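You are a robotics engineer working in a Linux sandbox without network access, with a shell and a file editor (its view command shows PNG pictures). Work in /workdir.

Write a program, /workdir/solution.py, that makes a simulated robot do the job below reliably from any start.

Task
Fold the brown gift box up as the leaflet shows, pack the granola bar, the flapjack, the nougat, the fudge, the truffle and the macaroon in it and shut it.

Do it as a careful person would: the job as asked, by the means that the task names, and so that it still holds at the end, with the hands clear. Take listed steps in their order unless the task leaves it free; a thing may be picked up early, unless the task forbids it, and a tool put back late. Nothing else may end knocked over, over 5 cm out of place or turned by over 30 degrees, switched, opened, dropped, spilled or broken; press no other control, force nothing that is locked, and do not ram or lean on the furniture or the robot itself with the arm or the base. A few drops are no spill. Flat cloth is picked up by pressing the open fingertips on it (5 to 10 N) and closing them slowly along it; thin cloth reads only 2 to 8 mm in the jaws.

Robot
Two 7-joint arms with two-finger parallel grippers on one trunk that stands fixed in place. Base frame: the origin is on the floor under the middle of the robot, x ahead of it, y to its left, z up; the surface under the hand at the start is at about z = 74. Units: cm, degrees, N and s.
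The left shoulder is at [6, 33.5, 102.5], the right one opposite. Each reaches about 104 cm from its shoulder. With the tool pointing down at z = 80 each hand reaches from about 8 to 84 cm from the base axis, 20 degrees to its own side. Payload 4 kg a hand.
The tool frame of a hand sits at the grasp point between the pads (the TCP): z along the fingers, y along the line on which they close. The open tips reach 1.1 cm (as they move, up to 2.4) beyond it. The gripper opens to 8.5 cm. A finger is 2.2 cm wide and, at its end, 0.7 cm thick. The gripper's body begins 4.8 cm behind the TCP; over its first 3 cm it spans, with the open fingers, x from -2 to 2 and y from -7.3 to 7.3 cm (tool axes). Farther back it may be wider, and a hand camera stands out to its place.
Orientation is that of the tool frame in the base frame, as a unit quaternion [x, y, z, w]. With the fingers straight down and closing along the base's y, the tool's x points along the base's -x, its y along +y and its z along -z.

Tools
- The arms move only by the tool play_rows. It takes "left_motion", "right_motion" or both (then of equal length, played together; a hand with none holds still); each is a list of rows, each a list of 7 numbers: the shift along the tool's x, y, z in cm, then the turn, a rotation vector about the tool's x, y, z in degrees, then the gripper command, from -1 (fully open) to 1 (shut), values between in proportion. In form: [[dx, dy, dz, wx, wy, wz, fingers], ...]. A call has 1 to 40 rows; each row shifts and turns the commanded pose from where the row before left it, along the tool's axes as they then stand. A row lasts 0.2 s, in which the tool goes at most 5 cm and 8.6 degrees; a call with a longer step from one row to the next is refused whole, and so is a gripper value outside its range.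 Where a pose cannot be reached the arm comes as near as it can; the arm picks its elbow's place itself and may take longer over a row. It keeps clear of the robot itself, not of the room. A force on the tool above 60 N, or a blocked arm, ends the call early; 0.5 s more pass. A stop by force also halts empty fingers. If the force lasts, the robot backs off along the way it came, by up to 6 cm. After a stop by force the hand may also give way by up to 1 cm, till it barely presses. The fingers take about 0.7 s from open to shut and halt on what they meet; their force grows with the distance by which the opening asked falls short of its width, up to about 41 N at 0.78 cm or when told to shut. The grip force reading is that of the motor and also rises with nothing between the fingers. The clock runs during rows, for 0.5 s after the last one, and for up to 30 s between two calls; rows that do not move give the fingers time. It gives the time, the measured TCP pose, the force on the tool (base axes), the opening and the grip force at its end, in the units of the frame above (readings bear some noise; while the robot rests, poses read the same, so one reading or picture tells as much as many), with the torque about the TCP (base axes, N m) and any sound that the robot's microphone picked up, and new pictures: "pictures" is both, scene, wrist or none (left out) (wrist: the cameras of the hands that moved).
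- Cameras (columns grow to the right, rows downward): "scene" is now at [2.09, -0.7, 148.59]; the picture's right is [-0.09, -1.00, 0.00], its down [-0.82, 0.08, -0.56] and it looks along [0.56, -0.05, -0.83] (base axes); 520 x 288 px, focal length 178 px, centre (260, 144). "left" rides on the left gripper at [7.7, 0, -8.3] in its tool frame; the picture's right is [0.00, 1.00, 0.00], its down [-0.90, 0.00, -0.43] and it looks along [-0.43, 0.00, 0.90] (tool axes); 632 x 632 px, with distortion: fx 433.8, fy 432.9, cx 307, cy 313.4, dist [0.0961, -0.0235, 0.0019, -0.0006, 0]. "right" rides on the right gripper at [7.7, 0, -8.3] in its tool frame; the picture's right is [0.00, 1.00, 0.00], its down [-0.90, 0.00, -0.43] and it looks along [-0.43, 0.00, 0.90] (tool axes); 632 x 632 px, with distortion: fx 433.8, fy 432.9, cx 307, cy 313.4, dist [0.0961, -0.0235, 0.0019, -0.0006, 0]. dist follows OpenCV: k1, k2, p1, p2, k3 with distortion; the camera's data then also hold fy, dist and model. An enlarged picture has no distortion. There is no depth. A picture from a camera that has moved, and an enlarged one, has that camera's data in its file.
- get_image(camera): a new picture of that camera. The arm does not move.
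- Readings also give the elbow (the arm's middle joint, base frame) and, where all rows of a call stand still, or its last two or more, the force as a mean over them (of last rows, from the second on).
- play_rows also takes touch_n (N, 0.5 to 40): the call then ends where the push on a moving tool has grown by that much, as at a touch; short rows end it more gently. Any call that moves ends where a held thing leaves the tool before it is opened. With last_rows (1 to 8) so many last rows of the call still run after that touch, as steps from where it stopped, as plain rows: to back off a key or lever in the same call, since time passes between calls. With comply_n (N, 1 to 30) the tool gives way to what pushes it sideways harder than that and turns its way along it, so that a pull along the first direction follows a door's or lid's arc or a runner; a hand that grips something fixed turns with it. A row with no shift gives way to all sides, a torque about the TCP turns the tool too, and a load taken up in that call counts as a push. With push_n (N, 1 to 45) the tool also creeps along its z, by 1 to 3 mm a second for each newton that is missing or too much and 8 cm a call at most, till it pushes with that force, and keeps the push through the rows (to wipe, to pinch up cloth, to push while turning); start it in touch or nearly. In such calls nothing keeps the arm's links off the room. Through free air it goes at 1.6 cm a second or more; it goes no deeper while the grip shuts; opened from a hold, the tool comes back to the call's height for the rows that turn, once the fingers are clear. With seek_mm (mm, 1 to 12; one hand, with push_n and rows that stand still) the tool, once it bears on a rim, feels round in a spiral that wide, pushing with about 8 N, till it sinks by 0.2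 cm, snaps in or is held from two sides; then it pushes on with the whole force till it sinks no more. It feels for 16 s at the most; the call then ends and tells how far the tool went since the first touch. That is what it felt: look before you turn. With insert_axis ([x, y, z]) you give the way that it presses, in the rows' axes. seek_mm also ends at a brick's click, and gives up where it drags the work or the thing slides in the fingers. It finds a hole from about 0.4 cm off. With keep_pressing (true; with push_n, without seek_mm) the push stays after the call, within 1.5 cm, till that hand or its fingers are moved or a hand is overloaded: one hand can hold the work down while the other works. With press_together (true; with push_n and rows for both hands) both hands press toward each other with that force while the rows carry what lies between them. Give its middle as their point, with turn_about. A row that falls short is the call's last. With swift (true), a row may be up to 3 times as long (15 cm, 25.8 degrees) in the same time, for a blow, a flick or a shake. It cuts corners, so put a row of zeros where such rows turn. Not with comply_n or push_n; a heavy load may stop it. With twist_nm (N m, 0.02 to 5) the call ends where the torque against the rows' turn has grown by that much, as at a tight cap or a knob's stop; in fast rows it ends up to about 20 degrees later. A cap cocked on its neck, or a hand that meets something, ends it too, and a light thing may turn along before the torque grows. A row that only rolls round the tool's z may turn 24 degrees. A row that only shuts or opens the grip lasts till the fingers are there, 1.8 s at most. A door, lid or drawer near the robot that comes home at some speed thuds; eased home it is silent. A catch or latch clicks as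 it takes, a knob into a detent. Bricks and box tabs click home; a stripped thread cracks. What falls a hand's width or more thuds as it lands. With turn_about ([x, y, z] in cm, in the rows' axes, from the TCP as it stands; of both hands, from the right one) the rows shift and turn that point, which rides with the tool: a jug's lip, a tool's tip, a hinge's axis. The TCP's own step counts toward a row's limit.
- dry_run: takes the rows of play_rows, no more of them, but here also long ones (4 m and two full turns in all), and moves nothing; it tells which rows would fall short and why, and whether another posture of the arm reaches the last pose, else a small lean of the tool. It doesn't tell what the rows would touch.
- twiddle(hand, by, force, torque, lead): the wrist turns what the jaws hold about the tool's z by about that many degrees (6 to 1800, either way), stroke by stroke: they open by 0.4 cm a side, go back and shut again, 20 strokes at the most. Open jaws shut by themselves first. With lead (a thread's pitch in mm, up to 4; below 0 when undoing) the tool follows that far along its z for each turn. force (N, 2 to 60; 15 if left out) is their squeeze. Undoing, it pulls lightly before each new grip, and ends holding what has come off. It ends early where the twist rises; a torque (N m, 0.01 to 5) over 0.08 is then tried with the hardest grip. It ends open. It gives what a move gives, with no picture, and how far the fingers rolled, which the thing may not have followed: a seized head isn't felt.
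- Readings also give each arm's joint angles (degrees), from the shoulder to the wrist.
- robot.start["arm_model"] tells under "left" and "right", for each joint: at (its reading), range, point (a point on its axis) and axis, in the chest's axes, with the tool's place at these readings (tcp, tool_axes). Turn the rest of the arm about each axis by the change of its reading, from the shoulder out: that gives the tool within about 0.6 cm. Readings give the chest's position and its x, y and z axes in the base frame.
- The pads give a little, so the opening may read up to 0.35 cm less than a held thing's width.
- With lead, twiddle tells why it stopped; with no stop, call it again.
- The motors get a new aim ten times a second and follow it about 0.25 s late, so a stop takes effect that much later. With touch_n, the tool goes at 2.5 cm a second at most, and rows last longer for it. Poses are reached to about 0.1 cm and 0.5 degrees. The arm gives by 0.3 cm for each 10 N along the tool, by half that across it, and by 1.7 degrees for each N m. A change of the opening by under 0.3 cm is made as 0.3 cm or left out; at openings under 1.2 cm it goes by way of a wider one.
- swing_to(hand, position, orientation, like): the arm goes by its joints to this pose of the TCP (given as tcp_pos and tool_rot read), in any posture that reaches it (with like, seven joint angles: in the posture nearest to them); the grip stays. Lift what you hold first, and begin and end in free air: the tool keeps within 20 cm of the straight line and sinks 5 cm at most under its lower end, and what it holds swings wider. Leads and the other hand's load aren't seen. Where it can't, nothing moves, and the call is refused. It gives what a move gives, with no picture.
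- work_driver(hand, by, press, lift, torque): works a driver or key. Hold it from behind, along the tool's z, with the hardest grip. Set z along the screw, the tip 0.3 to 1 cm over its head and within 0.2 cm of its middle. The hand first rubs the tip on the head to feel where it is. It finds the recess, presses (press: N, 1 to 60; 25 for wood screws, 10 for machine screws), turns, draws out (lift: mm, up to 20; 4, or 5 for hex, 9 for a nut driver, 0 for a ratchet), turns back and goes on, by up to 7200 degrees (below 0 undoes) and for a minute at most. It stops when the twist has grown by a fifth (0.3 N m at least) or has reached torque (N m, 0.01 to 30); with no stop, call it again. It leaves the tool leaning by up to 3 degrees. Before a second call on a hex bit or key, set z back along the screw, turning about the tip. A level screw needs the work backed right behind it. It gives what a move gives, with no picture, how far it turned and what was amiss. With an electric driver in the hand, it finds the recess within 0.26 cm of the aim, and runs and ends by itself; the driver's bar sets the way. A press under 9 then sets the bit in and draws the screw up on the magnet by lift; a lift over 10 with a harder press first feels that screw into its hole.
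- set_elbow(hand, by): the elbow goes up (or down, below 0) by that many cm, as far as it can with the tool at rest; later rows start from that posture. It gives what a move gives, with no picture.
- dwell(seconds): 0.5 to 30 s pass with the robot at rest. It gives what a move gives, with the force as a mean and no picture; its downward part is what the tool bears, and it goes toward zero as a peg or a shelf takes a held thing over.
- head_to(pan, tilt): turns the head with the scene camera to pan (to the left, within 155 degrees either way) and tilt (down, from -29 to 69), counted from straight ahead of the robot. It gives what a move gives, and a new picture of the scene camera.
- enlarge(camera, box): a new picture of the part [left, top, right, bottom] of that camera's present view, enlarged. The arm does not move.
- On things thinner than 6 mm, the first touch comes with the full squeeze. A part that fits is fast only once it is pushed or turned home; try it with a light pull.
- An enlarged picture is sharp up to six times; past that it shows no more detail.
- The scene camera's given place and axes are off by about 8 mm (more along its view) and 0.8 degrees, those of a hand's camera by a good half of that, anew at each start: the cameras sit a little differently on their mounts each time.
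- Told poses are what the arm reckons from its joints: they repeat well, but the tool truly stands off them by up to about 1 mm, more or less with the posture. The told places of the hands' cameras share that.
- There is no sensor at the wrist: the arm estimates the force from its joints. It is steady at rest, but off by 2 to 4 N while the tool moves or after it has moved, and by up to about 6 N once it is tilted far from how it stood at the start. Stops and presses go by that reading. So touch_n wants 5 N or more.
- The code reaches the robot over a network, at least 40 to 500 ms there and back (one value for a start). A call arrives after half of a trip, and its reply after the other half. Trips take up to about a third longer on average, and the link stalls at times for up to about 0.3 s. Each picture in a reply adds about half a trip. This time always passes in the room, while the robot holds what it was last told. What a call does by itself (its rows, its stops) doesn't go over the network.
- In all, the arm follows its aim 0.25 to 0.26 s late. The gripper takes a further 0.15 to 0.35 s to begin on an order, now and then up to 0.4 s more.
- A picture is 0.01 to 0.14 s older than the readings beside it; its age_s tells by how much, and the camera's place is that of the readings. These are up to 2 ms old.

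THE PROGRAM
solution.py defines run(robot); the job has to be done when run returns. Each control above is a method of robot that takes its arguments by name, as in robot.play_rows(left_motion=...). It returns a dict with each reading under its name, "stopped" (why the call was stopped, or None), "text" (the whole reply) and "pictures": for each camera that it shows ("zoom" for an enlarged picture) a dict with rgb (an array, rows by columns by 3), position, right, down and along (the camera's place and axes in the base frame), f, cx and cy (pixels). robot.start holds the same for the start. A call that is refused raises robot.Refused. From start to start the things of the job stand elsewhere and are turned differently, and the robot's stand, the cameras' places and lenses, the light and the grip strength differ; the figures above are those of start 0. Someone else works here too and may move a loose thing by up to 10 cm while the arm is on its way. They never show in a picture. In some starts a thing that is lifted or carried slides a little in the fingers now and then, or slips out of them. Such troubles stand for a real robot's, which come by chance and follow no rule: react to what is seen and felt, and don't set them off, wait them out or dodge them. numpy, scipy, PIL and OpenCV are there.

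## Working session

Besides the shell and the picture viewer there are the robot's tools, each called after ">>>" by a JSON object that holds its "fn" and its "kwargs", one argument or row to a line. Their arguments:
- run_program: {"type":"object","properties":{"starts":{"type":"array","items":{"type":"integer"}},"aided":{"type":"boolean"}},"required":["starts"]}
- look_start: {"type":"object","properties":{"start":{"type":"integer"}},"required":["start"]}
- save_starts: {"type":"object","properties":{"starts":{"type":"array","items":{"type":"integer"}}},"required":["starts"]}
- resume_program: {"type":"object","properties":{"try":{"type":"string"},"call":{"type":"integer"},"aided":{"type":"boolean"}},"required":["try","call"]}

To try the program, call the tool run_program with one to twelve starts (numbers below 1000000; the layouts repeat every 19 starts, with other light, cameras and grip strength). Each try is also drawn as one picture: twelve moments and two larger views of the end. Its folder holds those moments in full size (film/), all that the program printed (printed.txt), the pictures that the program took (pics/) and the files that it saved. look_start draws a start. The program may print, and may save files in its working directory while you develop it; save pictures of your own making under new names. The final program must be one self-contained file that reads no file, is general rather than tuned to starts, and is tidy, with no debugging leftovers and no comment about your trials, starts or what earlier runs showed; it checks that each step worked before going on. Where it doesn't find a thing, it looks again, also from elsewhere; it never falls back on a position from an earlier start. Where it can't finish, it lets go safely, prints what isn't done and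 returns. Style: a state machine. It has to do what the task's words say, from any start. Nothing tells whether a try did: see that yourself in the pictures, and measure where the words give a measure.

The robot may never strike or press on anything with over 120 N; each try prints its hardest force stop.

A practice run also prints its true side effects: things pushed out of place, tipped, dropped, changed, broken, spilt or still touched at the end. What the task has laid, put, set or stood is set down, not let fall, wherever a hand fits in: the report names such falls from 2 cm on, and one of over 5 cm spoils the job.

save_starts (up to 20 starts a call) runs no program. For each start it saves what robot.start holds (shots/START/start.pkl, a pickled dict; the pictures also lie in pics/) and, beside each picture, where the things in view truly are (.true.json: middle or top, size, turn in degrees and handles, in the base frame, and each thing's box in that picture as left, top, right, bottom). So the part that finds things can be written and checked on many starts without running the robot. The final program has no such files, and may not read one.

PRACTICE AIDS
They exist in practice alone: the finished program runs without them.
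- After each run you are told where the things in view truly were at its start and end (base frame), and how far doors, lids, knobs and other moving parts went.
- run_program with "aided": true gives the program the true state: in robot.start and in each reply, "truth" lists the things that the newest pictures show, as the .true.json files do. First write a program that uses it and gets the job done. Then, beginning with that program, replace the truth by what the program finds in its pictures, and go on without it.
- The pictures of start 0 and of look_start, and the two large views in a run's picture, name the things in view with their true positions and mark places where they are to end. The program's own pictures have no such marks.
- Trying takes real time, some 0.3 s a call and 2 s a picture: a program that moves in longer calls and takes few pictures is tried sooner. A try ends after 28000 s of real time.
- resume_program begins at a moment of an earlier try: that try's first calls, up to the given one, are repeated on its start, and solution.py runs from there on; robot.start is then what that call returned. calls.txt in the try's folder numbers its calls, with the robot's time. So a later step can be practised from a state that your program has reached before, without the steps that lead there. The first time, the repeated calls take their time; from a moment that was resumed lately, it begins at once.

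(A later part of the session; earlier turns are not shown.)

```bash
        reply = self.robot.enlarge(camera="scene", box=[round(v) for v in (*(middle - half), *(middle + half))])
        arms = np.vstack([self.arms.balls(hand) for hand in HANDS]) + (0, 0, 0, 0.6)
        return View(reply["pictures"]["zoom"], self.cameras["scene"], arms)

    def hand_view(self, hand):
        return View(self.robot.get_image(camera=hand)["pictures"][hand], self.cameras[hand])

    def overview(self):
        return self.zoom(TABLE.world([(18, -42, 0), (18, 48, 0), (92, 0, 0)]), 0)

    def box_points(self, names=PANELS):
        """Points on the panels and round their rims, in the box frame."""
        slabs = fold_up(self.angles)
        rims = [carried(slabs[name], RIMS[name][0]) for name in names]
        return np.vstack(rims + [rim[::2] * share + rim.mean(axis=0) * (1 - share) for rim in rims for share in (0.3, 0.65)])

    def find_box(self):
        for pan in (0, 25, -25):
            self.turn_head(pan)
            self.cameras["scene"] = Camera()
            self.box = find_blank(self.overview(), self.angles)
            if self.box:
                return
        raise Setback("the flat box is not in sight")

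    def survey(self, hinges=()):
        """With the hands out of the way: finds the box, measures these hinges and maps the table."""
        wide = self.overview()
        for reach, turns in ((20, sweep(-45, 45, 3)), (1.2, sweep(-3, 3, 1.5))):
            self.box, _ = wide.match(card_evidence(wide), self.box, solids_of(fold_up(self.angles)), reach, turns, 0.4)
        view = self.zoom(self.box.world(self.box_points()), 3)
        self._refit(view)
        for name in hinges:
            self.measure(name)
        if missing_card(view, self.box, self.angles) > 4:
            for name in [name for name in PANELS if name != "base" and "ear" not in name.split()] * 2:
                self.angles[name] = measure_hinge(wide, self.box, self.angles, name, 0, 105)
        self._refit(view)
        self._map_table(wide)

    def measure(self, name):
        """Reads a hinge's angle off a close view of where its panels can be."""
        reach = []
        for angle in (0, 45, 90):
            slabs = fold_up({**self.angles, name: angle})
            reach += solids_of({part: slabs[part] for part in branch(name)})
        view = self.zoom(self.box.world(np.vstack(reach)), 1)
        low = -30 if name.endswith(" ear") else 0
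        self.angles[name] = measure_hinge(view, self.box, self.angles, name, low, 105)

    def confirm(self, tolerance=0.9):
        """With a hand about to touch: brings the box's place up to date, unless it has been moved."""
        before = self.box
        points = self.box_points()
        view = self.zoom(before.world(points), 2)
        self._refit(view)
        shift = np.linalg.norm(self.box.world(points) - before.world(points), axis=1).mean()
        if shift > tolerance or missing_card(view, self.box, self.angles) > 8:
            raise Setback("the box has moved")

    def _refit(self, view):
        loose = [name for name in ("base", "back wall", "lid", "flap", "far side", "far wing", "front wall")
                 if self.angles[name]]
        self.box, self.angles = fit_box(view, self.box, self.angles, loose)

    def _map_table(self, view):
        """Finds the table's edges, the foot of what stands on it, and the small things that lie on it."""
        xs, ys = self.XS, self.YS
        box = ndimage.binary_dilation(view.silhouette(self.box, solids_of(fold_up(self.angles))), iterations=3)
        free = view.plan(view.table, xs, ys) > 0.5
        self.near_edge = xs[np.argmax(free[:, np.abs(ys) < 40].mean(axis=1) > 0.15)] + 0.7
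        self.right_edge = ys[np.argmax(free[(xs > 35) & (xs < 75)].mean(axis=0) > 0.15)]

        taken = view.plan(view.open & ~view.table & ~box, xs, ys) > 0.5
        taken &= (xs[:, None] > self.near_edge + 0.5) & (ys > self.right_edge + 1.5)
        large = cv2.morphologyEx(np.uint8(ndimage.binary_fill_holes(taken)), cv2.MORPH_OPEN, np.ones((5, 61))) > 0
        foot = [(xs[np.argmax(column)], y, 0) for y, column in zip(ys[::3], large.T[::3]) if column.any()]
        self.leaflet = TABLE.world([point + height * (Z + 0.45 * X) for point in foot for height in range(0, 28, 2)]
                                   or np.zeros((0, 3)))
        small = ndimage.binary_opening(taken & ~ndimage.binary_dilation(large, iterations=2), iterations=2)
        labels, count = ndimage.label(ndimage.binary_closing(small, iterations=2))
        cells = [np.nonzero(labels == label) for label in range(1, count + 1)]
        self.clutter = [TABLE.world(np.c_[xs[i], ys[j], 0 * i]) for i, j in cells if len(i) * self.CELL ** 2 > 2]


E
cat > sol/h_folding.py <<'E'
# ---------------------------------------------------------------------------------- folding

class Folder:
    """The moves that fold and shut the box. One hand works from its front, the other from the lid's side."""

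    def __init__(self, arms, scene):
        self.arms, self.scene = arms, scene
        self.front, self.back = ("right", "left")[::scene.box.side]

    def pose(self, *args, **kwargs):
        return self.scene.box.pose(*args, **kwargs)

    def lag(self, hand):
        return self.arms.lag(hand) @ self.scene.box.axes

    def own_side(self, hand):
        return Y if hand == self.back else -Y

    def clear_height(self, hand, goal):
        """A height of the tips at which the hand passes over the box on its way."""
        way = np.linspace(tip_of(self.arms.aim[hand]), tip_of(goal), 20)[:, :2]
        points = self.scene.box_points()
        near = cKDTree(way).query(self.scene.box.world(points)[:, :2])[0] < 8
        return max([WALL, *points[near, 2]]) + 2.5

    def go(self, hand, goal):
        self.arms.move(hand, self.arms.route(hand, goal, self.clear_height(hand, goal)))

    def approach(self, hand, goal):
        """Goes to just above a pose, makes sure of the box, and lowers the hand onto the pose."""
        height = self.clear_height(hand, goal())
        self.go(hand, raised(goal(), height))
        self.scene.confirm()
        self.arms.move(hand, [goal()], step=3)

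    def withdraw(self):
        self.arms.go_home({hand: self.clear_height(hand, Arms.HOME[hand]) for hand in HANDS})

    def hold(self, hand, x, y, lean, depth, over=0.0):
        """Presses the card onto the table with shut fingers; the arm's give sets the force."""
        along = leaning(self.own_side(hand), lean)
        self.approach(hand, lambda: self.pose((x, y, over + 1.6), along=along))
        self.arms.move(hand, [self.pose((x, y, 1.6), along=along)], step=1.5)
        self.arms.move(hand, [self.pose((x, y, CARD + PAD_THICKNESS * cos_sin(lean)[1] - depth), along=along)], step=0.5)
        if self.lag(hand)[2] < depth / 2:
            raise Setback("the holding hand found nothing to press on")

    def slide(self, goal):
        """Drags the box one stroke toward a place. The card follows the fingers only in part."""
        box = self.scene.box
        hand = "left" if box.origin[1] + 5 * box.side > 0 else "right"
        spot, gap = (Y, 4.5) if self.scene.angles["far side"] else (5 * Y, 7)
        spin = np.clip(1.5 * (goal.yaw - box.yaw), -30, 30)
        shift = 1.3 * (goal.world(spot) - box.world(spot)) * (1, 1 if abs(spin) < 20 else 0.4, 0)
        shift *= min(1, 1.7 * gap / max(np.linalg.norm(shift), 1e-6))
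        self.approach(hand, lambda: self.pose(spot + 1.5 * Z, gap))
        start = self.pose(spot - 0.15 * Z, gap)
        self.arms.move(hand, [start], step=0.4, rest=1)
        self.arms.move(hand, [Pose(start.pos + t * shift, rotation(Z * t * spin) @ start.rot, gap)
                              for t in np.linspace(0, 1, 14)], rest=1)

    def straddle(self, first, second, out, camera):
        """The open hand with the narrow sides of its two finger tips at two points, from outside."""
        across = unit(second - first)
        along = unit(across * across[2] - Z)
        normal = np.cross(across, along)
        normal *= np.sign(normal @ out)
        return self.pose((first + second) / 2 + PAD_HALF_WIDTH * normal, 4.0, normal * np.sign(normal @ camera), along)

    def pry(self, hand, edge, out, camera, press, lift, ahead):
        """Gets a finger under an edge that lies on the table: one finger pushes against the edge and
        lifts it by friction while the other slips in. Gives the place of the edge's foot as felt."""
        def at(out1, up1, out2, up2):
            return self.straddle(edge + out1 * out + up1 * Z + 2.65 * ahead, edge + out2 * out + up2 * Z - 2.65 * ahead,
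                                 out, camera)

        self.approach(hand, lambda: at(0.8, 1.2, 1.4, 1.2))
        self.arms.move(hand, [at(0.8, -0.2, 1.4, -0.2), at(-0.45, -0.2, 0.15, -0.2)], step=0.4, rest=1)
        lag = self.lag(hand)
        if lag[2] > 0.6:
            raise Setback("the fingers did not get down to the table")
        edge = edge + (lag @ out - 0.38) * out + (lag[2] - 0.2) * Z
        inward = -press - 0.07
        self.arms.move(hand, [at(-press, -0.1, 0.6 - press, -0.1), at(inward, lift, inward + 0.6, 0.15),
                              at(inward, lift, inward, 0.15), at(inward + 0.52, lift, inward - 0.08, 0.15),
                              at(inward + 0.52, 0.15, inward - 0.08, 0.15)], step=0.2, rest=1)
        if self.lag(hand) @ out < 0.2:
            raise Setback("the edge slipped off the fingers")
        return edge

    def bend(self, hand, name, hinge, length, camera, degrees, seconds):
        """Turns a panel up about its hinge and over, and holds it there so that the crease sets."""
        out = PANELS[name].out
        ahead, bite = np.cross(out, Z), 0.225 * length

        def at(radius, height):
            point = hinge + radius * out + height * Z
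            return self.straddle(point + 2.65 * ahead, point - 2.65 * ahead, out, camera)

        def arc(angle):
            c, s = cos_sin(angle)
            if angle < 55:
                return at(length * c - np.interp(angle, [25, 50], [0.7, 0.3]), length * s - 0.7)
            if angle < 90:
                return at(length * c + CARD / 2 * s, CARD / 2 + length * s - bite)
            return at((length - bite) * c + CARD / 2 * s, CARD / 2 * (1 - c) + (length - bite) * s)

        if self.scene.angles[name] < 14:
            hinge = self.pry(hand, hinge + length * out, out, camera, 0.72, 0.8, ahead) - length * out
        else:
            self.approach(hand, lambda: at(length + 0.8, 0.4))
        self.arms.move(hand, [arc(angle) for angle in (16, 20, 25, 30, 36, 43, 50, *sweep(60, degrees, 8.5))])
        self.arms.wait(seconds)
        self.scene.angles[name] = 0.6 * (degrees - 10)
        self.arms.move(hand, [arc(angle) for angle in sweep(degrees, 60, 17)] + [at(2.6, length + 1)])

    def fold_side(self, end, extra):
        self.hold(self.back, 0, 0.5, 45, 1.4)
        self.bend(self.front, end + " side", np.array([8.65 * ENDS[end], -4, 0]), WALL, X, 160 + extra, 7)

    def fold_ears(self, row, ends):
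        hand, holder = (self.front, self.back) if row == "front" else (self.back, self.front)
        own = self.own_side(hand)

        def behind(side, angle):
            c, s = cos_sin(angle)
            along, back = own * c - side * X * s, side * X * c + own * s
            stand_off = CARD / 2 + PAD_HALF_WIDTH * abs(back[0]) + PAD_THICKNESS * abs(back[1])
            return self.pose(8.8 * side * X + 7.83 * own + 3.7 * along + stand_off * back + 1.8 * Z)

        self.hold(holder, 0, -0.5 * own[1], 45, 1.4)
        for end in ends:
            self.approach(hand, lambda: behind(ENDS[end], -45))
            self.arms.move(hand, [behind(ENDS[end], angle) for angle in sweep(-35, 152, 12)])
            self.arms.wait(5)
            self.scene.angles[f"{end} {row} ear"] = 88.0
            self.arms.move(hand, [behind(ENDS[end], angle) for angle in sweep(152, 58, 24)])

    def lift_front(self):
        """Breaks in the front wall's crease, so that the wall stays clear of the table."""
        length = 10.15
        self.hold(self.back, 0, 3.5, 45, 1.7)
        edge = self.pry(self.front, -(8.15 + length) * Y, -Y, Y, 0.5, 1.1, -X)

        def arc(angle, off):
            c, s = cos_sin(angle)
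            point = edge + (length * (1 - c) - off) * Y + (length * s - 0.9) * Z
            return self.straddle(point - 2.65 * X, point + 2.65 * X, -Y, Y)

        self.arms.move(self.front, [arc(a, -np.interp(a, [25, 50], [0.5, 0.3])) for a in sweep(8, 56, 3.2)], rest=5)
        self.scene.angles["front wall"] = 22.0
        self.arms.move(self.front, [arc(48, 0), arc(40, 0), arc(30, 0.3), arc(20, 1), arc(20, 2.5)], step=1.5)

    def roll_front(self):
        """Stands the front wall up, rolls it over the ears and pushes the inner wall home."""
        def path(points):
            return [self.pose((0, -y, z)) for y, z in points]

        bent = min(self.scene.angles["wall top"] + self.scene.angles["inner wall"], 90)
        top = 3.2 + 5.35 * cos_sin(bent)[0]
        self.hold(self.back, 0, 3.5, 45, 1.7)
        self.approach(self.front, lambda: self.pose((0, -21.5, 1.5)))
        rising = [(9.55 + (top + 1.6) * c, max(1.0, (top + 1.6) * s - 1.6)) for c, s in map(cos_sin, sweep(20, 90, 7))]
        self.arms.move(self.front, path(rising), step=1.5)
        over = [(y, min(z, max(top, 5.6))) for y, z in ((9, 8.5), (7.5, 8.3), (6.3, 7.5), (5.4, 6.5), (4.8, 5.5))]
        self.arms.move(self.front, path(over), step=0.6)
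        self.scene.angles.update({"front wall": 89.5, "wall top": 78.0, "inner wall": 101.0})
        self.arms.move(self.front, path([(4.6, 4.5), (4.6, 3.6), (4.8, 2.8), (5.1, 2.1), (5.5, 1.6), (6, 1.2), (6.5, 1.1),
                                         (6.5, 1.5), (6.5, 1.8), (6.8, 2), (8, 2)]), step=0.15, rest=5)
        self.arms.move(self.front, path([(5, 2), (4.2, 3), (4.2, 8)]), step=1)

    def latch_front(self, push):
        """Presses on the front wall's top till its tabs click into their slots."""
        self.hold(self.back, 0, 3.5, 45, 1.7)
        if push:
            self.approach(self.front, lambda: self.pose((0, -3.5, 1.3)))
            self.arms.move(self.front, [self.pose((0, -6.5, 1.3)), self.pose((0, -6.8, 2)), self.pose((0, -8.2, 2))],
                           step=0.2, rest=5)
            self.arms.move(self.front, [self.pose((0, -4.2, 2))], step=1)
        self.approach(self.front, lambda: self.pose((0, -7.6, 6)))
        self.arms.move(self.front, [self.pose((0, -7.6, 4.25))], step=0.25)
        self.arms.wait(4)

    def lift_back_wall(self, end):
        """Breaks in the back wall's crease by lifting a wing's edge close to it, which spares the lid's."""
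        out, radius = ENDS[end] * X, 10.5
        self.hold(self.front, -2 * ENDS[end], 1.5, 0, 2.0)
        edge = self.pry(self.back, 12.2 * out + 21.6 * Y, out, X, 0.42, 1.6, Y)

        def arc(angle, off):
            c, s = cos_sin(angle)
            point = edge + (off - 0.57 - 0.006 * min(angle, 25)) * out + radius * (c - 1) * Y + (radius * s - 0.75) * Z
            return self.straddle(point + 2.65 * Y + 0.7 * out, point - 2.65 * Y, out, X)

        self.arms.move(self.back, [arc(angle, 0) for angle in sweep(7, 47, 4)], rest=10)
        self.scene.angles["back wall"] = 10.0
        self.arms.move(self.back, [arc(37, 0), arc(27, 0), arc(15, 0), arc(15, 2)])

    def on_lid(self, wall, lid, distance, lean=0.0, gap=0.0):
        """The hand with a finger on the lid's outside, at a distance from the lid's hinge."""
        (wall_c, wall_s), (c, s), (lean_c, lean_s) = cos_sin(wall), cos_sin(wall + lid), cos_sin(lean)
        stand_off = gap / 2 + np.interp(wall + lid + lean, [90, 135], [1.25, PAD_THICKNESS])
        y = 8.15 + 4.8 * wall_c + distance * c + CARD / 2 * s + stand_off * lean_c
        z = CARD / 2 * (1 - c) + 4.8 * wall_s + distance * s - stand_off * lean_s
        return self.pose((0, y, z), gap, X, leaning(Y, lean))

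    def raise_back_wall(self, seconds):
        """Stands the back wall upright by the lid's far end and holds it there."""
        length = 20.26 if self.scene.angles["flap"] > 45 else 24.1

        def arc(angle, off):
            c, s = cos_sin(angle)
            return self.pose((0, 8.15 + PAD_HALF_WIDTH + length * c + off, max(0.3, length * s - 2)), camera=Y)

        self.hold(self.front, 0, -3.5, 0, 1.3)
        self.approach(self.back, lambda: arc(0, 3.3))
        self.arms.move(self.back, [arc(0, -0.3)], step=0.5)
        self.arms.move(self.back, [arc(angle, -np.interp(angle, [20, 45], [0.3, 0])) for angle in sweep(6, 90, 3.4)])
        self.arms.wait(seconds)
        self.scene.angles["back wall"] = 38.0
        self.arms.move(self.back, [arc(angle, (90 - angle) / 25) for angle in sweep(85, 25, 6)] + [arc(25, 6)])

    def lay_lid_back(self):
        """Lays the lid on the table again, where its wings and flap can be creased."""
        self.hold(self.front, 0, -3.5, 0, 1.3)
        c, s = cos_sin(self.scene.angles["back wall"])
        self.approach(self.back, lambda: self.pose((0, 8.15 + 18 * c, 18 * s + 3)))
        self.arms.move(self.back, [self.pose((0, 8.15 + 18 * c, 0.2))], step=0.8)
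        self.arms.wait(8)
        self.scene.angles["back wall"] = 9.0

    def hold_lid(self):
        over = 10.25 * np.tan(np.radians(self.scene.angles["back wall"]))
        self.hold(self.front, 0, 18.4, 45, 1.6, over)
        self.scene.angles.update({"back wall": 0.5, "base": 1.0})

    def fold_wing(self, end, extra):
        self.hold_lid()
        self.bend(self.back, end + " wing", np.array([8.2 * ENDS[end], 21.9, 0]), 4.0, X, 162 + extra, 6)

    def fold_flap(self, extra):
        self.hold_lid()
        self.bend(self.back, "flap", 28.26 * Y, 4.0, Y, 118 + extra, 6)

    def shut(self):
        """One open hand pushes the lid over; the other backs the box, then tucks the flap in."""
        def fence(y, z, lean=10):
            c, s = cos_sin(lean)
            return self.pose((0, y - 5.5 * c, z - 5.5 * s), FULL_GAP, X, leaning(-Y, lean))

        def span(lid, distance, lean, wall=90):
            return self.on_lid(wall, lid, distance, lean, 8.0)

        arms, front, back = self.arms, self.front, self.back
        start = max(self.scene.angles["back wall"] - 20, 5)
        self.approach(back, lambda: span(0, 16.5, 0, start))
        self.approach(front, lambda: fence(-9, 2.2))
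        arms.move(front, [fence(-8.3, 2.2)])
        arms.move(back, [span(0, 13.5, 0, wall) for wall in sweep(start, 90, 7)])
        arms.move(back, [span(20, 12, 12), span(35, 10.5, 22), span(48, 9, 27), span(57, 8.1, 27)], step=0.6)
        arms.wait(3)
        arms.move(front, [fence(-11.5, 3), fence(-11.5, 7.2)], step=1)
        arms.move(back, [span(64, 8.1, 27), span(71.5, 8.1, 27)], step=0.5, rest=1)
        arms.move(front, [fence(-8.3, 7.1), fence(-7.4, 6.5), fence(-6.4, 6.3)], step=0.5, rest=1)
        arms.play({back: [span(81, 8, 27)], front: [fence(-6.9, 5.6)]}, step=0.3, rest=1)
        arms.move(front, [fence(-14, 7, 0)])
        self.scene.angles.update({"back wall": 88.0, "lid": 90.0, "flap": 85.0})
        arms.move(back, [span(86, 8, 22), span(90.5, 8, 18)], step=0.3)
        arms.wait(8)
        arms.move(back, [span(75, 7.5, 15)], step=0.5)


E
cat > sol/k_job.py <<'E'
# ---------------------------------------------------------------------------------- the job

State = namedtuple("State", "name done work hinges room", defaults=((), ()))

# Where fingers come down beside the card, in the box frame: x from, x to, y from, y to.
BESIDE_SIDE = {"far": (13.5, 17.6, -8, 0), "near": (-17.6, -13.5, -8, 0)}
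BESIDE_WING = {"far": (12.2, 16.3, 17.8, 25.8), "near": (-16.3, -12.2, 17.8, 25.8)}
BEFORE_FRONT, BEHIND_LID = (-4.5, 4.5, -26, -8), (-4.5, 4.5, 28, 38)


class Job:
    TRIES = 5

    def __init__(self, robot):
        self.robot = robot
        self.arms = Arms(robot)
        self.scene = Scene(robot, self.arms)
        self.folder = None
        self.tries, self.finished = Counter(), Counter()

    def begin(self):
        for hand in HANDS:
            start = self.arms.aim[hand]
            inside = np.clip(start.pos[1], -25, 45)
            self.arms.move(hand, [shifted(start, Y * (inside - start.pos[1]))._replace(gap=0.0)])
            self.arms.swing_home(hand)
        self.scene.find_box()
        self.folder = Folder(self.arms, self.scene)
        self.scene.survey()

    def states(self):
        """The states in the leaflet's order."""
        folder, scene = self.folder, self.scene

        def stands(least, *names):
            return lambda: all(scene.angles[name] >= least for name in names)

        def crease(name, enough, least, work, room):
            def done():
                return scene.angles[name] >= (enough if self.finished[name] < 3 else least)
            return State(name, done, lambda: work(self.finished[name]), [name], [room])

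        def ears(row):
            names = {end: f"{end} {row} ear" for end in ("near", "far")}
            return State(row + " ears", stands(70, *names.values()),
                         lambda: folder.fold_ears(row, [end for end in names if scene.angles[names[end]] < 70]),
                         list(names.values()))

        return [
            State("cameras", lambda: self.finished["cameras"], self.calibrate),
            *[crease(end + " side", 83, 79, lambda done, end=end: folder.fold_side(end, 3 * done), BESIDE_SIDE[end])
              for end in ENDS],
            ears("back"),
            ears("front"),
            State("front crease", stands(12, "front wall"), folder.lift_front, ["front wall"], [BEFORE_FRONT]),
            State("front wall", stands(80, "front wall"), folder.roll_front, ["front wall"], [BEFORE_FRONT]),
            State("tabs", lambda: self.arms.clicks >= 2, lambda: folder.latch_front(self.finished["tabs"])),
            State("back crease", stands(4, "back wall"), lambda: folder.lift_back_wall("far"), ["back wall"],
                  [BESIDE_WING["far"]]),
            State("back wall", stands(22, "back wall"), lambda: folder.raise_back_wall(0.5), ["back wall"], [BEHIND_LID]),
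            State("lid laid back", lambda: scene.angles["back wall"] < 20, folder.lay_lid_back, ["back wall"]),
            *[crease(end + " wing", 88, 84, lambda done, end=end: folder.fold_wing(end, 3 * done), BESIDE_WING[end])
              for end in ENDS],
            crease("flap", 61, 55, lambda done: folder.fold_flap(7 * done), BEHIND_LID),
            State("lid up", stands(28, "back wall"), lambda: folder.raise_back_wall(5), ["back wall"], [BEHIND_LID]),
            State("lid shut", lambda: scene.angles["back wall"] + scene.angles["lid"] > 173, folder.shut,
                  ["back wall", "lid"], [BEFORE_FRONT]),
        ]

    def calibrate(self):
        """Learns how the three cameras sit, from views of the flat blank with the hands turned all ways."""
        scene, folder = self.scene, self.folder
        views = [scene.zoom(scene.box.world(scene.box_points()), 2)]
        for hand, y in ((folder.front, -9), (folder.back, 23)):
            for camera in (Y, X, -Y):
                folder.go(hand, folder.pose((3 * camera[0], y, 13), FULL_GAP, camera))
                self.arms.wait(0.5)
                views.append(scene.hand_view(hand))
            folder.withdraw()
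        box, worst = calibrate(views, scene.box, scene.angles)
        if worst > 0.25:
            for camera in scene.cameras.values():
                camera.mount = np.zeros(6)
            raise Setback("the cameras' views of the blank do not agree")
        scene.box = box

    def awkwardness(self, box, rooms):
        """What speaks against working on the box at a place; the first room counts most."""
        scene = self.scene
        x, y, yaw = box.place
        cost = 0.02 * abs(y + 6 * box.side) + 0.03 * (x - scene.near_edge) + 0.05 * abs(yaw) + max(0, abs(yaw) - 8)
        cost += max(0, scene.right_edge + (33 if box.side > 0 else 50) - y)
        for hand, spot in ((self.folder.front, (16, -4, 3)), (self.folder.front, (4, 3, 12)), (self.folder.back, (10, 3, 9))):
            cost += max(0, np.linalg.norm(wrist_of(box.pose(spot)) - SHOULDER[hand]) - WRIST_REACH + 2)
        things = box.local(np.vstack([scene.leaflet[::14], *scene.clutter]))[::3, :2]
        points = scene.box_points()
        outline = np.column_stack([points.min(axis=0), points.max(axis=0)])[:2].ravel()
        for weight, (x0, x1, y0, y1) in zip((0.5, 4, *[0.7] * len(rooms)), (outline, *rooms)):
            inside = np.minimum(things - (x0, y0), (x1, y1) - things).min(axis=1)
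            overhang = scene.near_edge - 1.8 - box.world([(x0, y0, 0), (x0, y1, 0)])[:, 0].min()
            cost += weight * (max([0, *(inside + 0.5)]) + max(0, overhang))
        return cost

    def better_place(self, rooms):
        """A place to which the box should be slid before the work goes on, or None."""
        box = self.scene.box
        places = [Frame(self.scene.near_edge + x, y, 0, box.side) for x in sweep(14, 20, 0.5) for y in sweep(-20, 24, 2)]
        margins = [(0.5, 0, 0), (-0.5, 0, 0)]
        best = min(places, key=lambda place: sum(self.awkwardness(place.moved(by), rooms) for by in margins))
        return best if self.awkwardness(box, rooms) > self.awkwardness(best, rooms) + 0.8 else None

    def attempt(self, state):
        """Runs a state's work once, then withdraws and looks at what came of it."""
        self.tries[state.name] += 1
        try:
            state.work()
            self.finished[state.name] += 1
        except Setback as setback:
            print(f"{state.name}: {setback}")
        self.folder.withdraw()
        if self.scene.angles["base"]:
            self.scene.angles.update({"base": 0.0, "back wall": 5.0})
        self.scene.survey(state.hinges)

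    def run(self):
        self.begin()
        states = self.states()
        while states:
            state = states[0]
            if state.done():
                states.pop(0)
                continue
            if self.tries[state.name] >= self.TRIES:
                break
            rooms = list(dict.fromkeys(room for later in states for room in later.room))
            making_room = "room for " + state.name
            place = self.tries[making_room] < self.TRIES and self.better_place(rooms)
            self.attempt(State(making_room, None, lambda: self.folder.slide(place)) if place else state)
        print("Not done: " + ", ".join(state.name for state in states) if states else "The box is folded, packed and shut.")


def run(robot):
    Job(robot).run()
E
python - <<'E'
s=open('/workdir/dev/off.py').read()
tf=s[s.index('PIV='):s.index('FLAT0')]
open('/workdir/dev/spy.py','w').write('''
# ---- development aid
import json, time, pickle, traceback
np.set_printoptions(precision=2,suppress=True,linewidth=200)
_log=open('log.txt','w'); _calls=open('moves.txt','w')
def trace(*a): _print(*a,file=_log,flush=True)
_print=print
def print(*a): trace('  PRINT',*a)
'''+tf+'''
KNOWN=('time_s','left_','right_','chest','head pan','left joints allow','right joints allow','stops so far','hardest press','picture','truth')
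def short(n): return ''.join(w[0] for w in n.split())+('g' if 'wing' in n else '')
class Spy:
    def __init__(s,robot):
        s._r=robot; s.start=robot.start; s.Refused=robot.Refused; s.fresh={}; s.n=0; s.t=0; s.rec=[]; s._note(robot.start)
    def _note(s,r):
        t=r.get('truth'); s.t=r.get('time_s',s.t)
        if t: s.fresh={k['name'].replace('brown gift box ',''):k for k in (t['things'] if isinstance(t,dict) else t)}
    def __getattr__(s,name):
        def f(**k):
            r=getattr(s._r,name)(**k); s.n+=1; s._note(r)
            for p in (r.get('pictures') or {}).values(): p['n']=s.n
            if name in('play_rows','dwell','swing_to','set_elbow'):
                for l in r['text'].split('\\n'):
                    if not l.startswith(KNOWN) and 'left the tool' not in l and not (name=='swing_to' and 'leant' not in l and 'stop' not in l): trace('   TEXT',s.n,l[:200])
                b=JOB.scene.box or TABLE
                who='/'.join(f.name for f in traceback.extract_stack()[-7:-1] if f.name not in('play','move','wait','f','<lambda>','attempt','run','g'))
                out=[]
                for h in HANDS:
                    p=Pose(np.array(r[h+'_tcp_pos']),Rotation.from_quat(r[h+'_tool_rot']).as_matrix(),r[h+'_opening'])
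                    if tip_of(p)[2]<97: out+=[h[0],b.local(tip_of(p)).round(1),'lag',(p.pos-JOB.arms.aim[h].pos)@b.axes,'F',(np.array(r[h+'_wrist_force'])@b.axes).round(),r[h+'_opening'],round(r[h+'_finger_force'])]
                _print(s.n,round(s.t),who,*out,'E',round(r['right_elbow'][1]),s.ang(),'STOP' if r['stopped'] else '',file=_calls,flush=True)
            return r
        return f
    def true_angles(s):
        k=s.fresh.get('inside') or s.fresh.get('brown gift box')
        if not k: return {}
        m=dict(zip(('right','left')[::1 if abs(k['yaw'])<90 else -1],('far','near')))
        return {' '.join(m.get(w,w) for w in n.replace('lid wing','wing').replace('lid flap','flap').split()):v['now'] for n,v in s.fresh.items() if 'now' in v}
    def ang(s): return ' '.join(f'{short(n)}={v:.0f}' for n,v in sorted(s.true_angles().items()) if abs(v)>1.5)
    def cmp(s):
        sc=JOB.scene; ta=s.true_angles(); err=''
        if 'inside' in s.fresh or 'brown gift box' in s.fresh: err=sc.box.place-true_frame(s.fresh).place
        return f'{sc.box.place.round(1)} err {err} '+' '.join(f'{short(n)}={v:.0f}'+(f'/{ta[n]:.0f}' if n in ta else '') for n,v in sc.angles.items() if (n in ta and abs(v-ta[n])>2.5) or abs(v-s.last.get(n,0))>2.5)
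    last={}
def wrap_method(cls,name,after=None,before=None):
    old=getattr(cls,name)
    def g(self,*a,**k):
        if before: before(self,*a,**k)
        try: return old(self,*a,**k)
        finally:
            if after: after(self,*a,**k)
    setattr(cls,name,g)
def _view(self,picture,camera,hidden=()):
    if picture is JOB.scene.head: return
    sc=JOB.scene; name=f'v{SPY.n:03d}'
    cv2.imwrite(name+'.png',np.asarray(picture['rgb'])[...,::-1])
    SPY.rec.append(dict(n=SPY.n,who=[f.name for f in traceback.extract_stack()[-9:-2] if f.name!='g'],pic={k:v for k,v in picture.items() if k!='rgb'},mount=camera.mount,tone=camera.table_tone,hidden=hidden,box=sc.box and (*sc.box.place,sc.box.side),angles=dict(sc.angles),truth=SPY.fresh,true_angles=SPY.true_angles(),hands={h:tuple(JOB.arms.measured(h)) for h in HANDS}))
def snapshot():
    sc=JOB.scene
    pickle.dump(SPY.rec,open('views.pkl','wb'))
    SNAP[SPY.n]=dict(box=(*sc.box.place,sc.box.side),angles=dict(sc.angles),cams={k:(c.mount,c.table_tone) for k,c in sc.cameras.items()},finished=dict(JOB.finished),clicks=JOB.arms.clicks)
    pickle.dump(SNAP,open('snap.pkl','wb'))
SNAP={}
def _surveyed(self,*a,**k):
    trace('   see',SPY.n,SPY.cmp(),'| things',len(self.clutter)); SPY.last=dict(self.angles); snapshot()
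def _confirmed(self,*a,**k):
    _print('   confirm',SPY.n,SPY.cmp(),file=_calls,flush=True)
wrap_method(View,'__init__',_view); wrap_method(Scene,'survey',_surveyed); wrap_method(Scene,'confirm',_confirmed)
wrap_method(Job,'attempt',before=lambda self,state: trace(f'#{SPY.n} t={SPY.t:.0f} {state.name}'))
RESUME=None
def prepare(): pass
def run(robot):
    global SPY,JOB
    SPY=Spy(robot); JOB=Job(SPY)
    if RESUME:
        snap,first=pickle.loads(RESUME)
        def begin():
            sc=JOB.scene; sc.head=SPY.get_image(camera='scene')['pictures']['scene']; sc.box=Frame(*snap['box']); sc.angles=snap['angles']
            for k,(m,t) in snap['cams'].items(): sc.cameras[k].mount=m; sc.cameras[k].table_tone=t
            JOB.finished.update(snap['finished']); JOB.arms.clicks=snap['clicks']; JOB.equip()
            for h in HANDS: JOB.arms.swing_home(h)
            sc.survey()
        JOB.begin=begin; old=JOB.states
        def states():
            st=old(); return st[[s.name for s in st].index(first):]
        JOB.states=states
    prepare()
    try: JOB.run()
    except BaseException: trace(traceback.format_exc()[-1500:])
    pickle.dump(SPY.rec,open('views.pkl','wb')); trace('END',SPY.n,round(SPY.t),SPY.ang())
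''')
s=open('/workdir/sol/k_job.py').read()
s=s.replace("""        self.folder = Folder(self.arms, self.scene)
        self.scene.survey()
""","""        self.equip()
        self.scene.survey()

    def equip(self):
        self.folder = Folder(self.arms, self.scene)
""")
open('/workdir/sol/k_job.py','w').write(s)
E
cat > dev/mk <<'E'
#!/usr/bin/env python3
# mk            -> sol + spy ; mk final -> sol only ; mk RUNDIR CALL STATE [extra.py] -> resumable ; mk extra.py
import sys,glob,pickle,py_compile,os
os.chdir('/workdir'); a=sys.argv[1:]
s=''.join(open(f).read() for f in sorted(glob.glob('sol/*.py')))
if a!=['final']:
    s+=open('dev/spy.py').read()
    if a and not a[0].endswith('.py'):
        s+='RESUME='+repr(pickle.dumps((pickle.load(open(f'runs/{a[0]}/snap.pkl','rb'))[int(a[1])],a[2])))+'\n'; a=a[3:]
    for f in a: s+=open(f).read()
open('solution.py','w').write(s); py_compile.compile('solution.py',doraise=True)
E
dev/mk && cat > tmp/t.py <<'E'
exec(open('/workdir/dev/off.py').read())
ims=[]
for d in sorted(glob.glob('runs/034_*')):
    fs=sorted(glob.glob(d+'/pics/*.png')); job=Job.__new__(Job); sc=job.scene=Scene(None,None); v=View(load(fs[5]),sc.cameras['scene'],np.vstack([hand_balls(TABLE.pose((32,y,33)))+(0,0,0,.6) for y in(-28,28)]))
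    sc.box=find_blank(v,FLAT0); sc._map_table(v); job.folder=Folder(None,sc); t=time.process_time()
    rooms=[*BESIDE_SIDE.values(),BEFORE_FRONT,*BESIDE_WING.values(),BEHIND_LID]; p=job.better_place(rooms)
    print(d[-2:],round(sc.near_edge,1),round(sc.right_edge,1),[len(c) for c in sc.clutter],len(sc.leaflet),sc.box.place,round(job.awkwardness(sc.box,rooms),1),p and (p.place,round(job.awkwardness(p,rooms),1)),round(time.process_time()-t,1))
E
python tmp/t.py
```

```text
22 23.2 -46.7 [155, 308, 172, 158, 120, 272] 756 [41.56  2.19 12.96] 13.0 (array([39.7, -6. ,  0. ]), np.float64(0.5)) 0.7
23 31.9 -44.6 [153, 147, 292, 176, 115, 190] 700 [ 46.5   -6.53 -23.25] 47.0 (array([48.4,  6. ,  0. ]), np.float64(3.9)) 0.7
24 22.0 -45.8 [23, 154, 259, 104, 269, 188, 193, 203] 728 [ 39.22 -11.05 -18.93] 22.5 (array([38.5, -2. ,  0. ]), np.float64(0.6)) 0.8
27 25.9 -53.6 [210, 119, 155, 306, 266, 184, 43] 728 [41.41 -4.19 36.73] 53.6 (array([42.4, -6. ,  0. ]), np.float64(0.5)) 0.7
29 26.8 -53.6 [187, 254, 154, 106, 232, 189] 756 [41.5  -8.88  2.05] 6.2 (array([42.8, -4. ,  0. ]), np.float64(0.5)) 0.7
30 23.2 -46.7 [153, 110, 276, 145, 189, 179] 756 [ 38.1   -9.23 -11.1 ] 5.7 (array([39.7,  6. ,  0. ]), np.float64(0.7)) 0.7
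31 25.6 -51.5 [245, 126, 281, 113, 176, 163, 188] 742 [ 41.86  -8.   -24.37] 37.0 (array([42.1,  0. ,  0. ]), np.float64(1.4)) 0.7
36 33.1 -55.1 [156, 131, 208, 44, 200, 319, 289] 686 [ 61.48   2.4  -17.26] 26.5 (array([49.6, -4. ,  0. ]), np.float64(0.5)) 0.7
```

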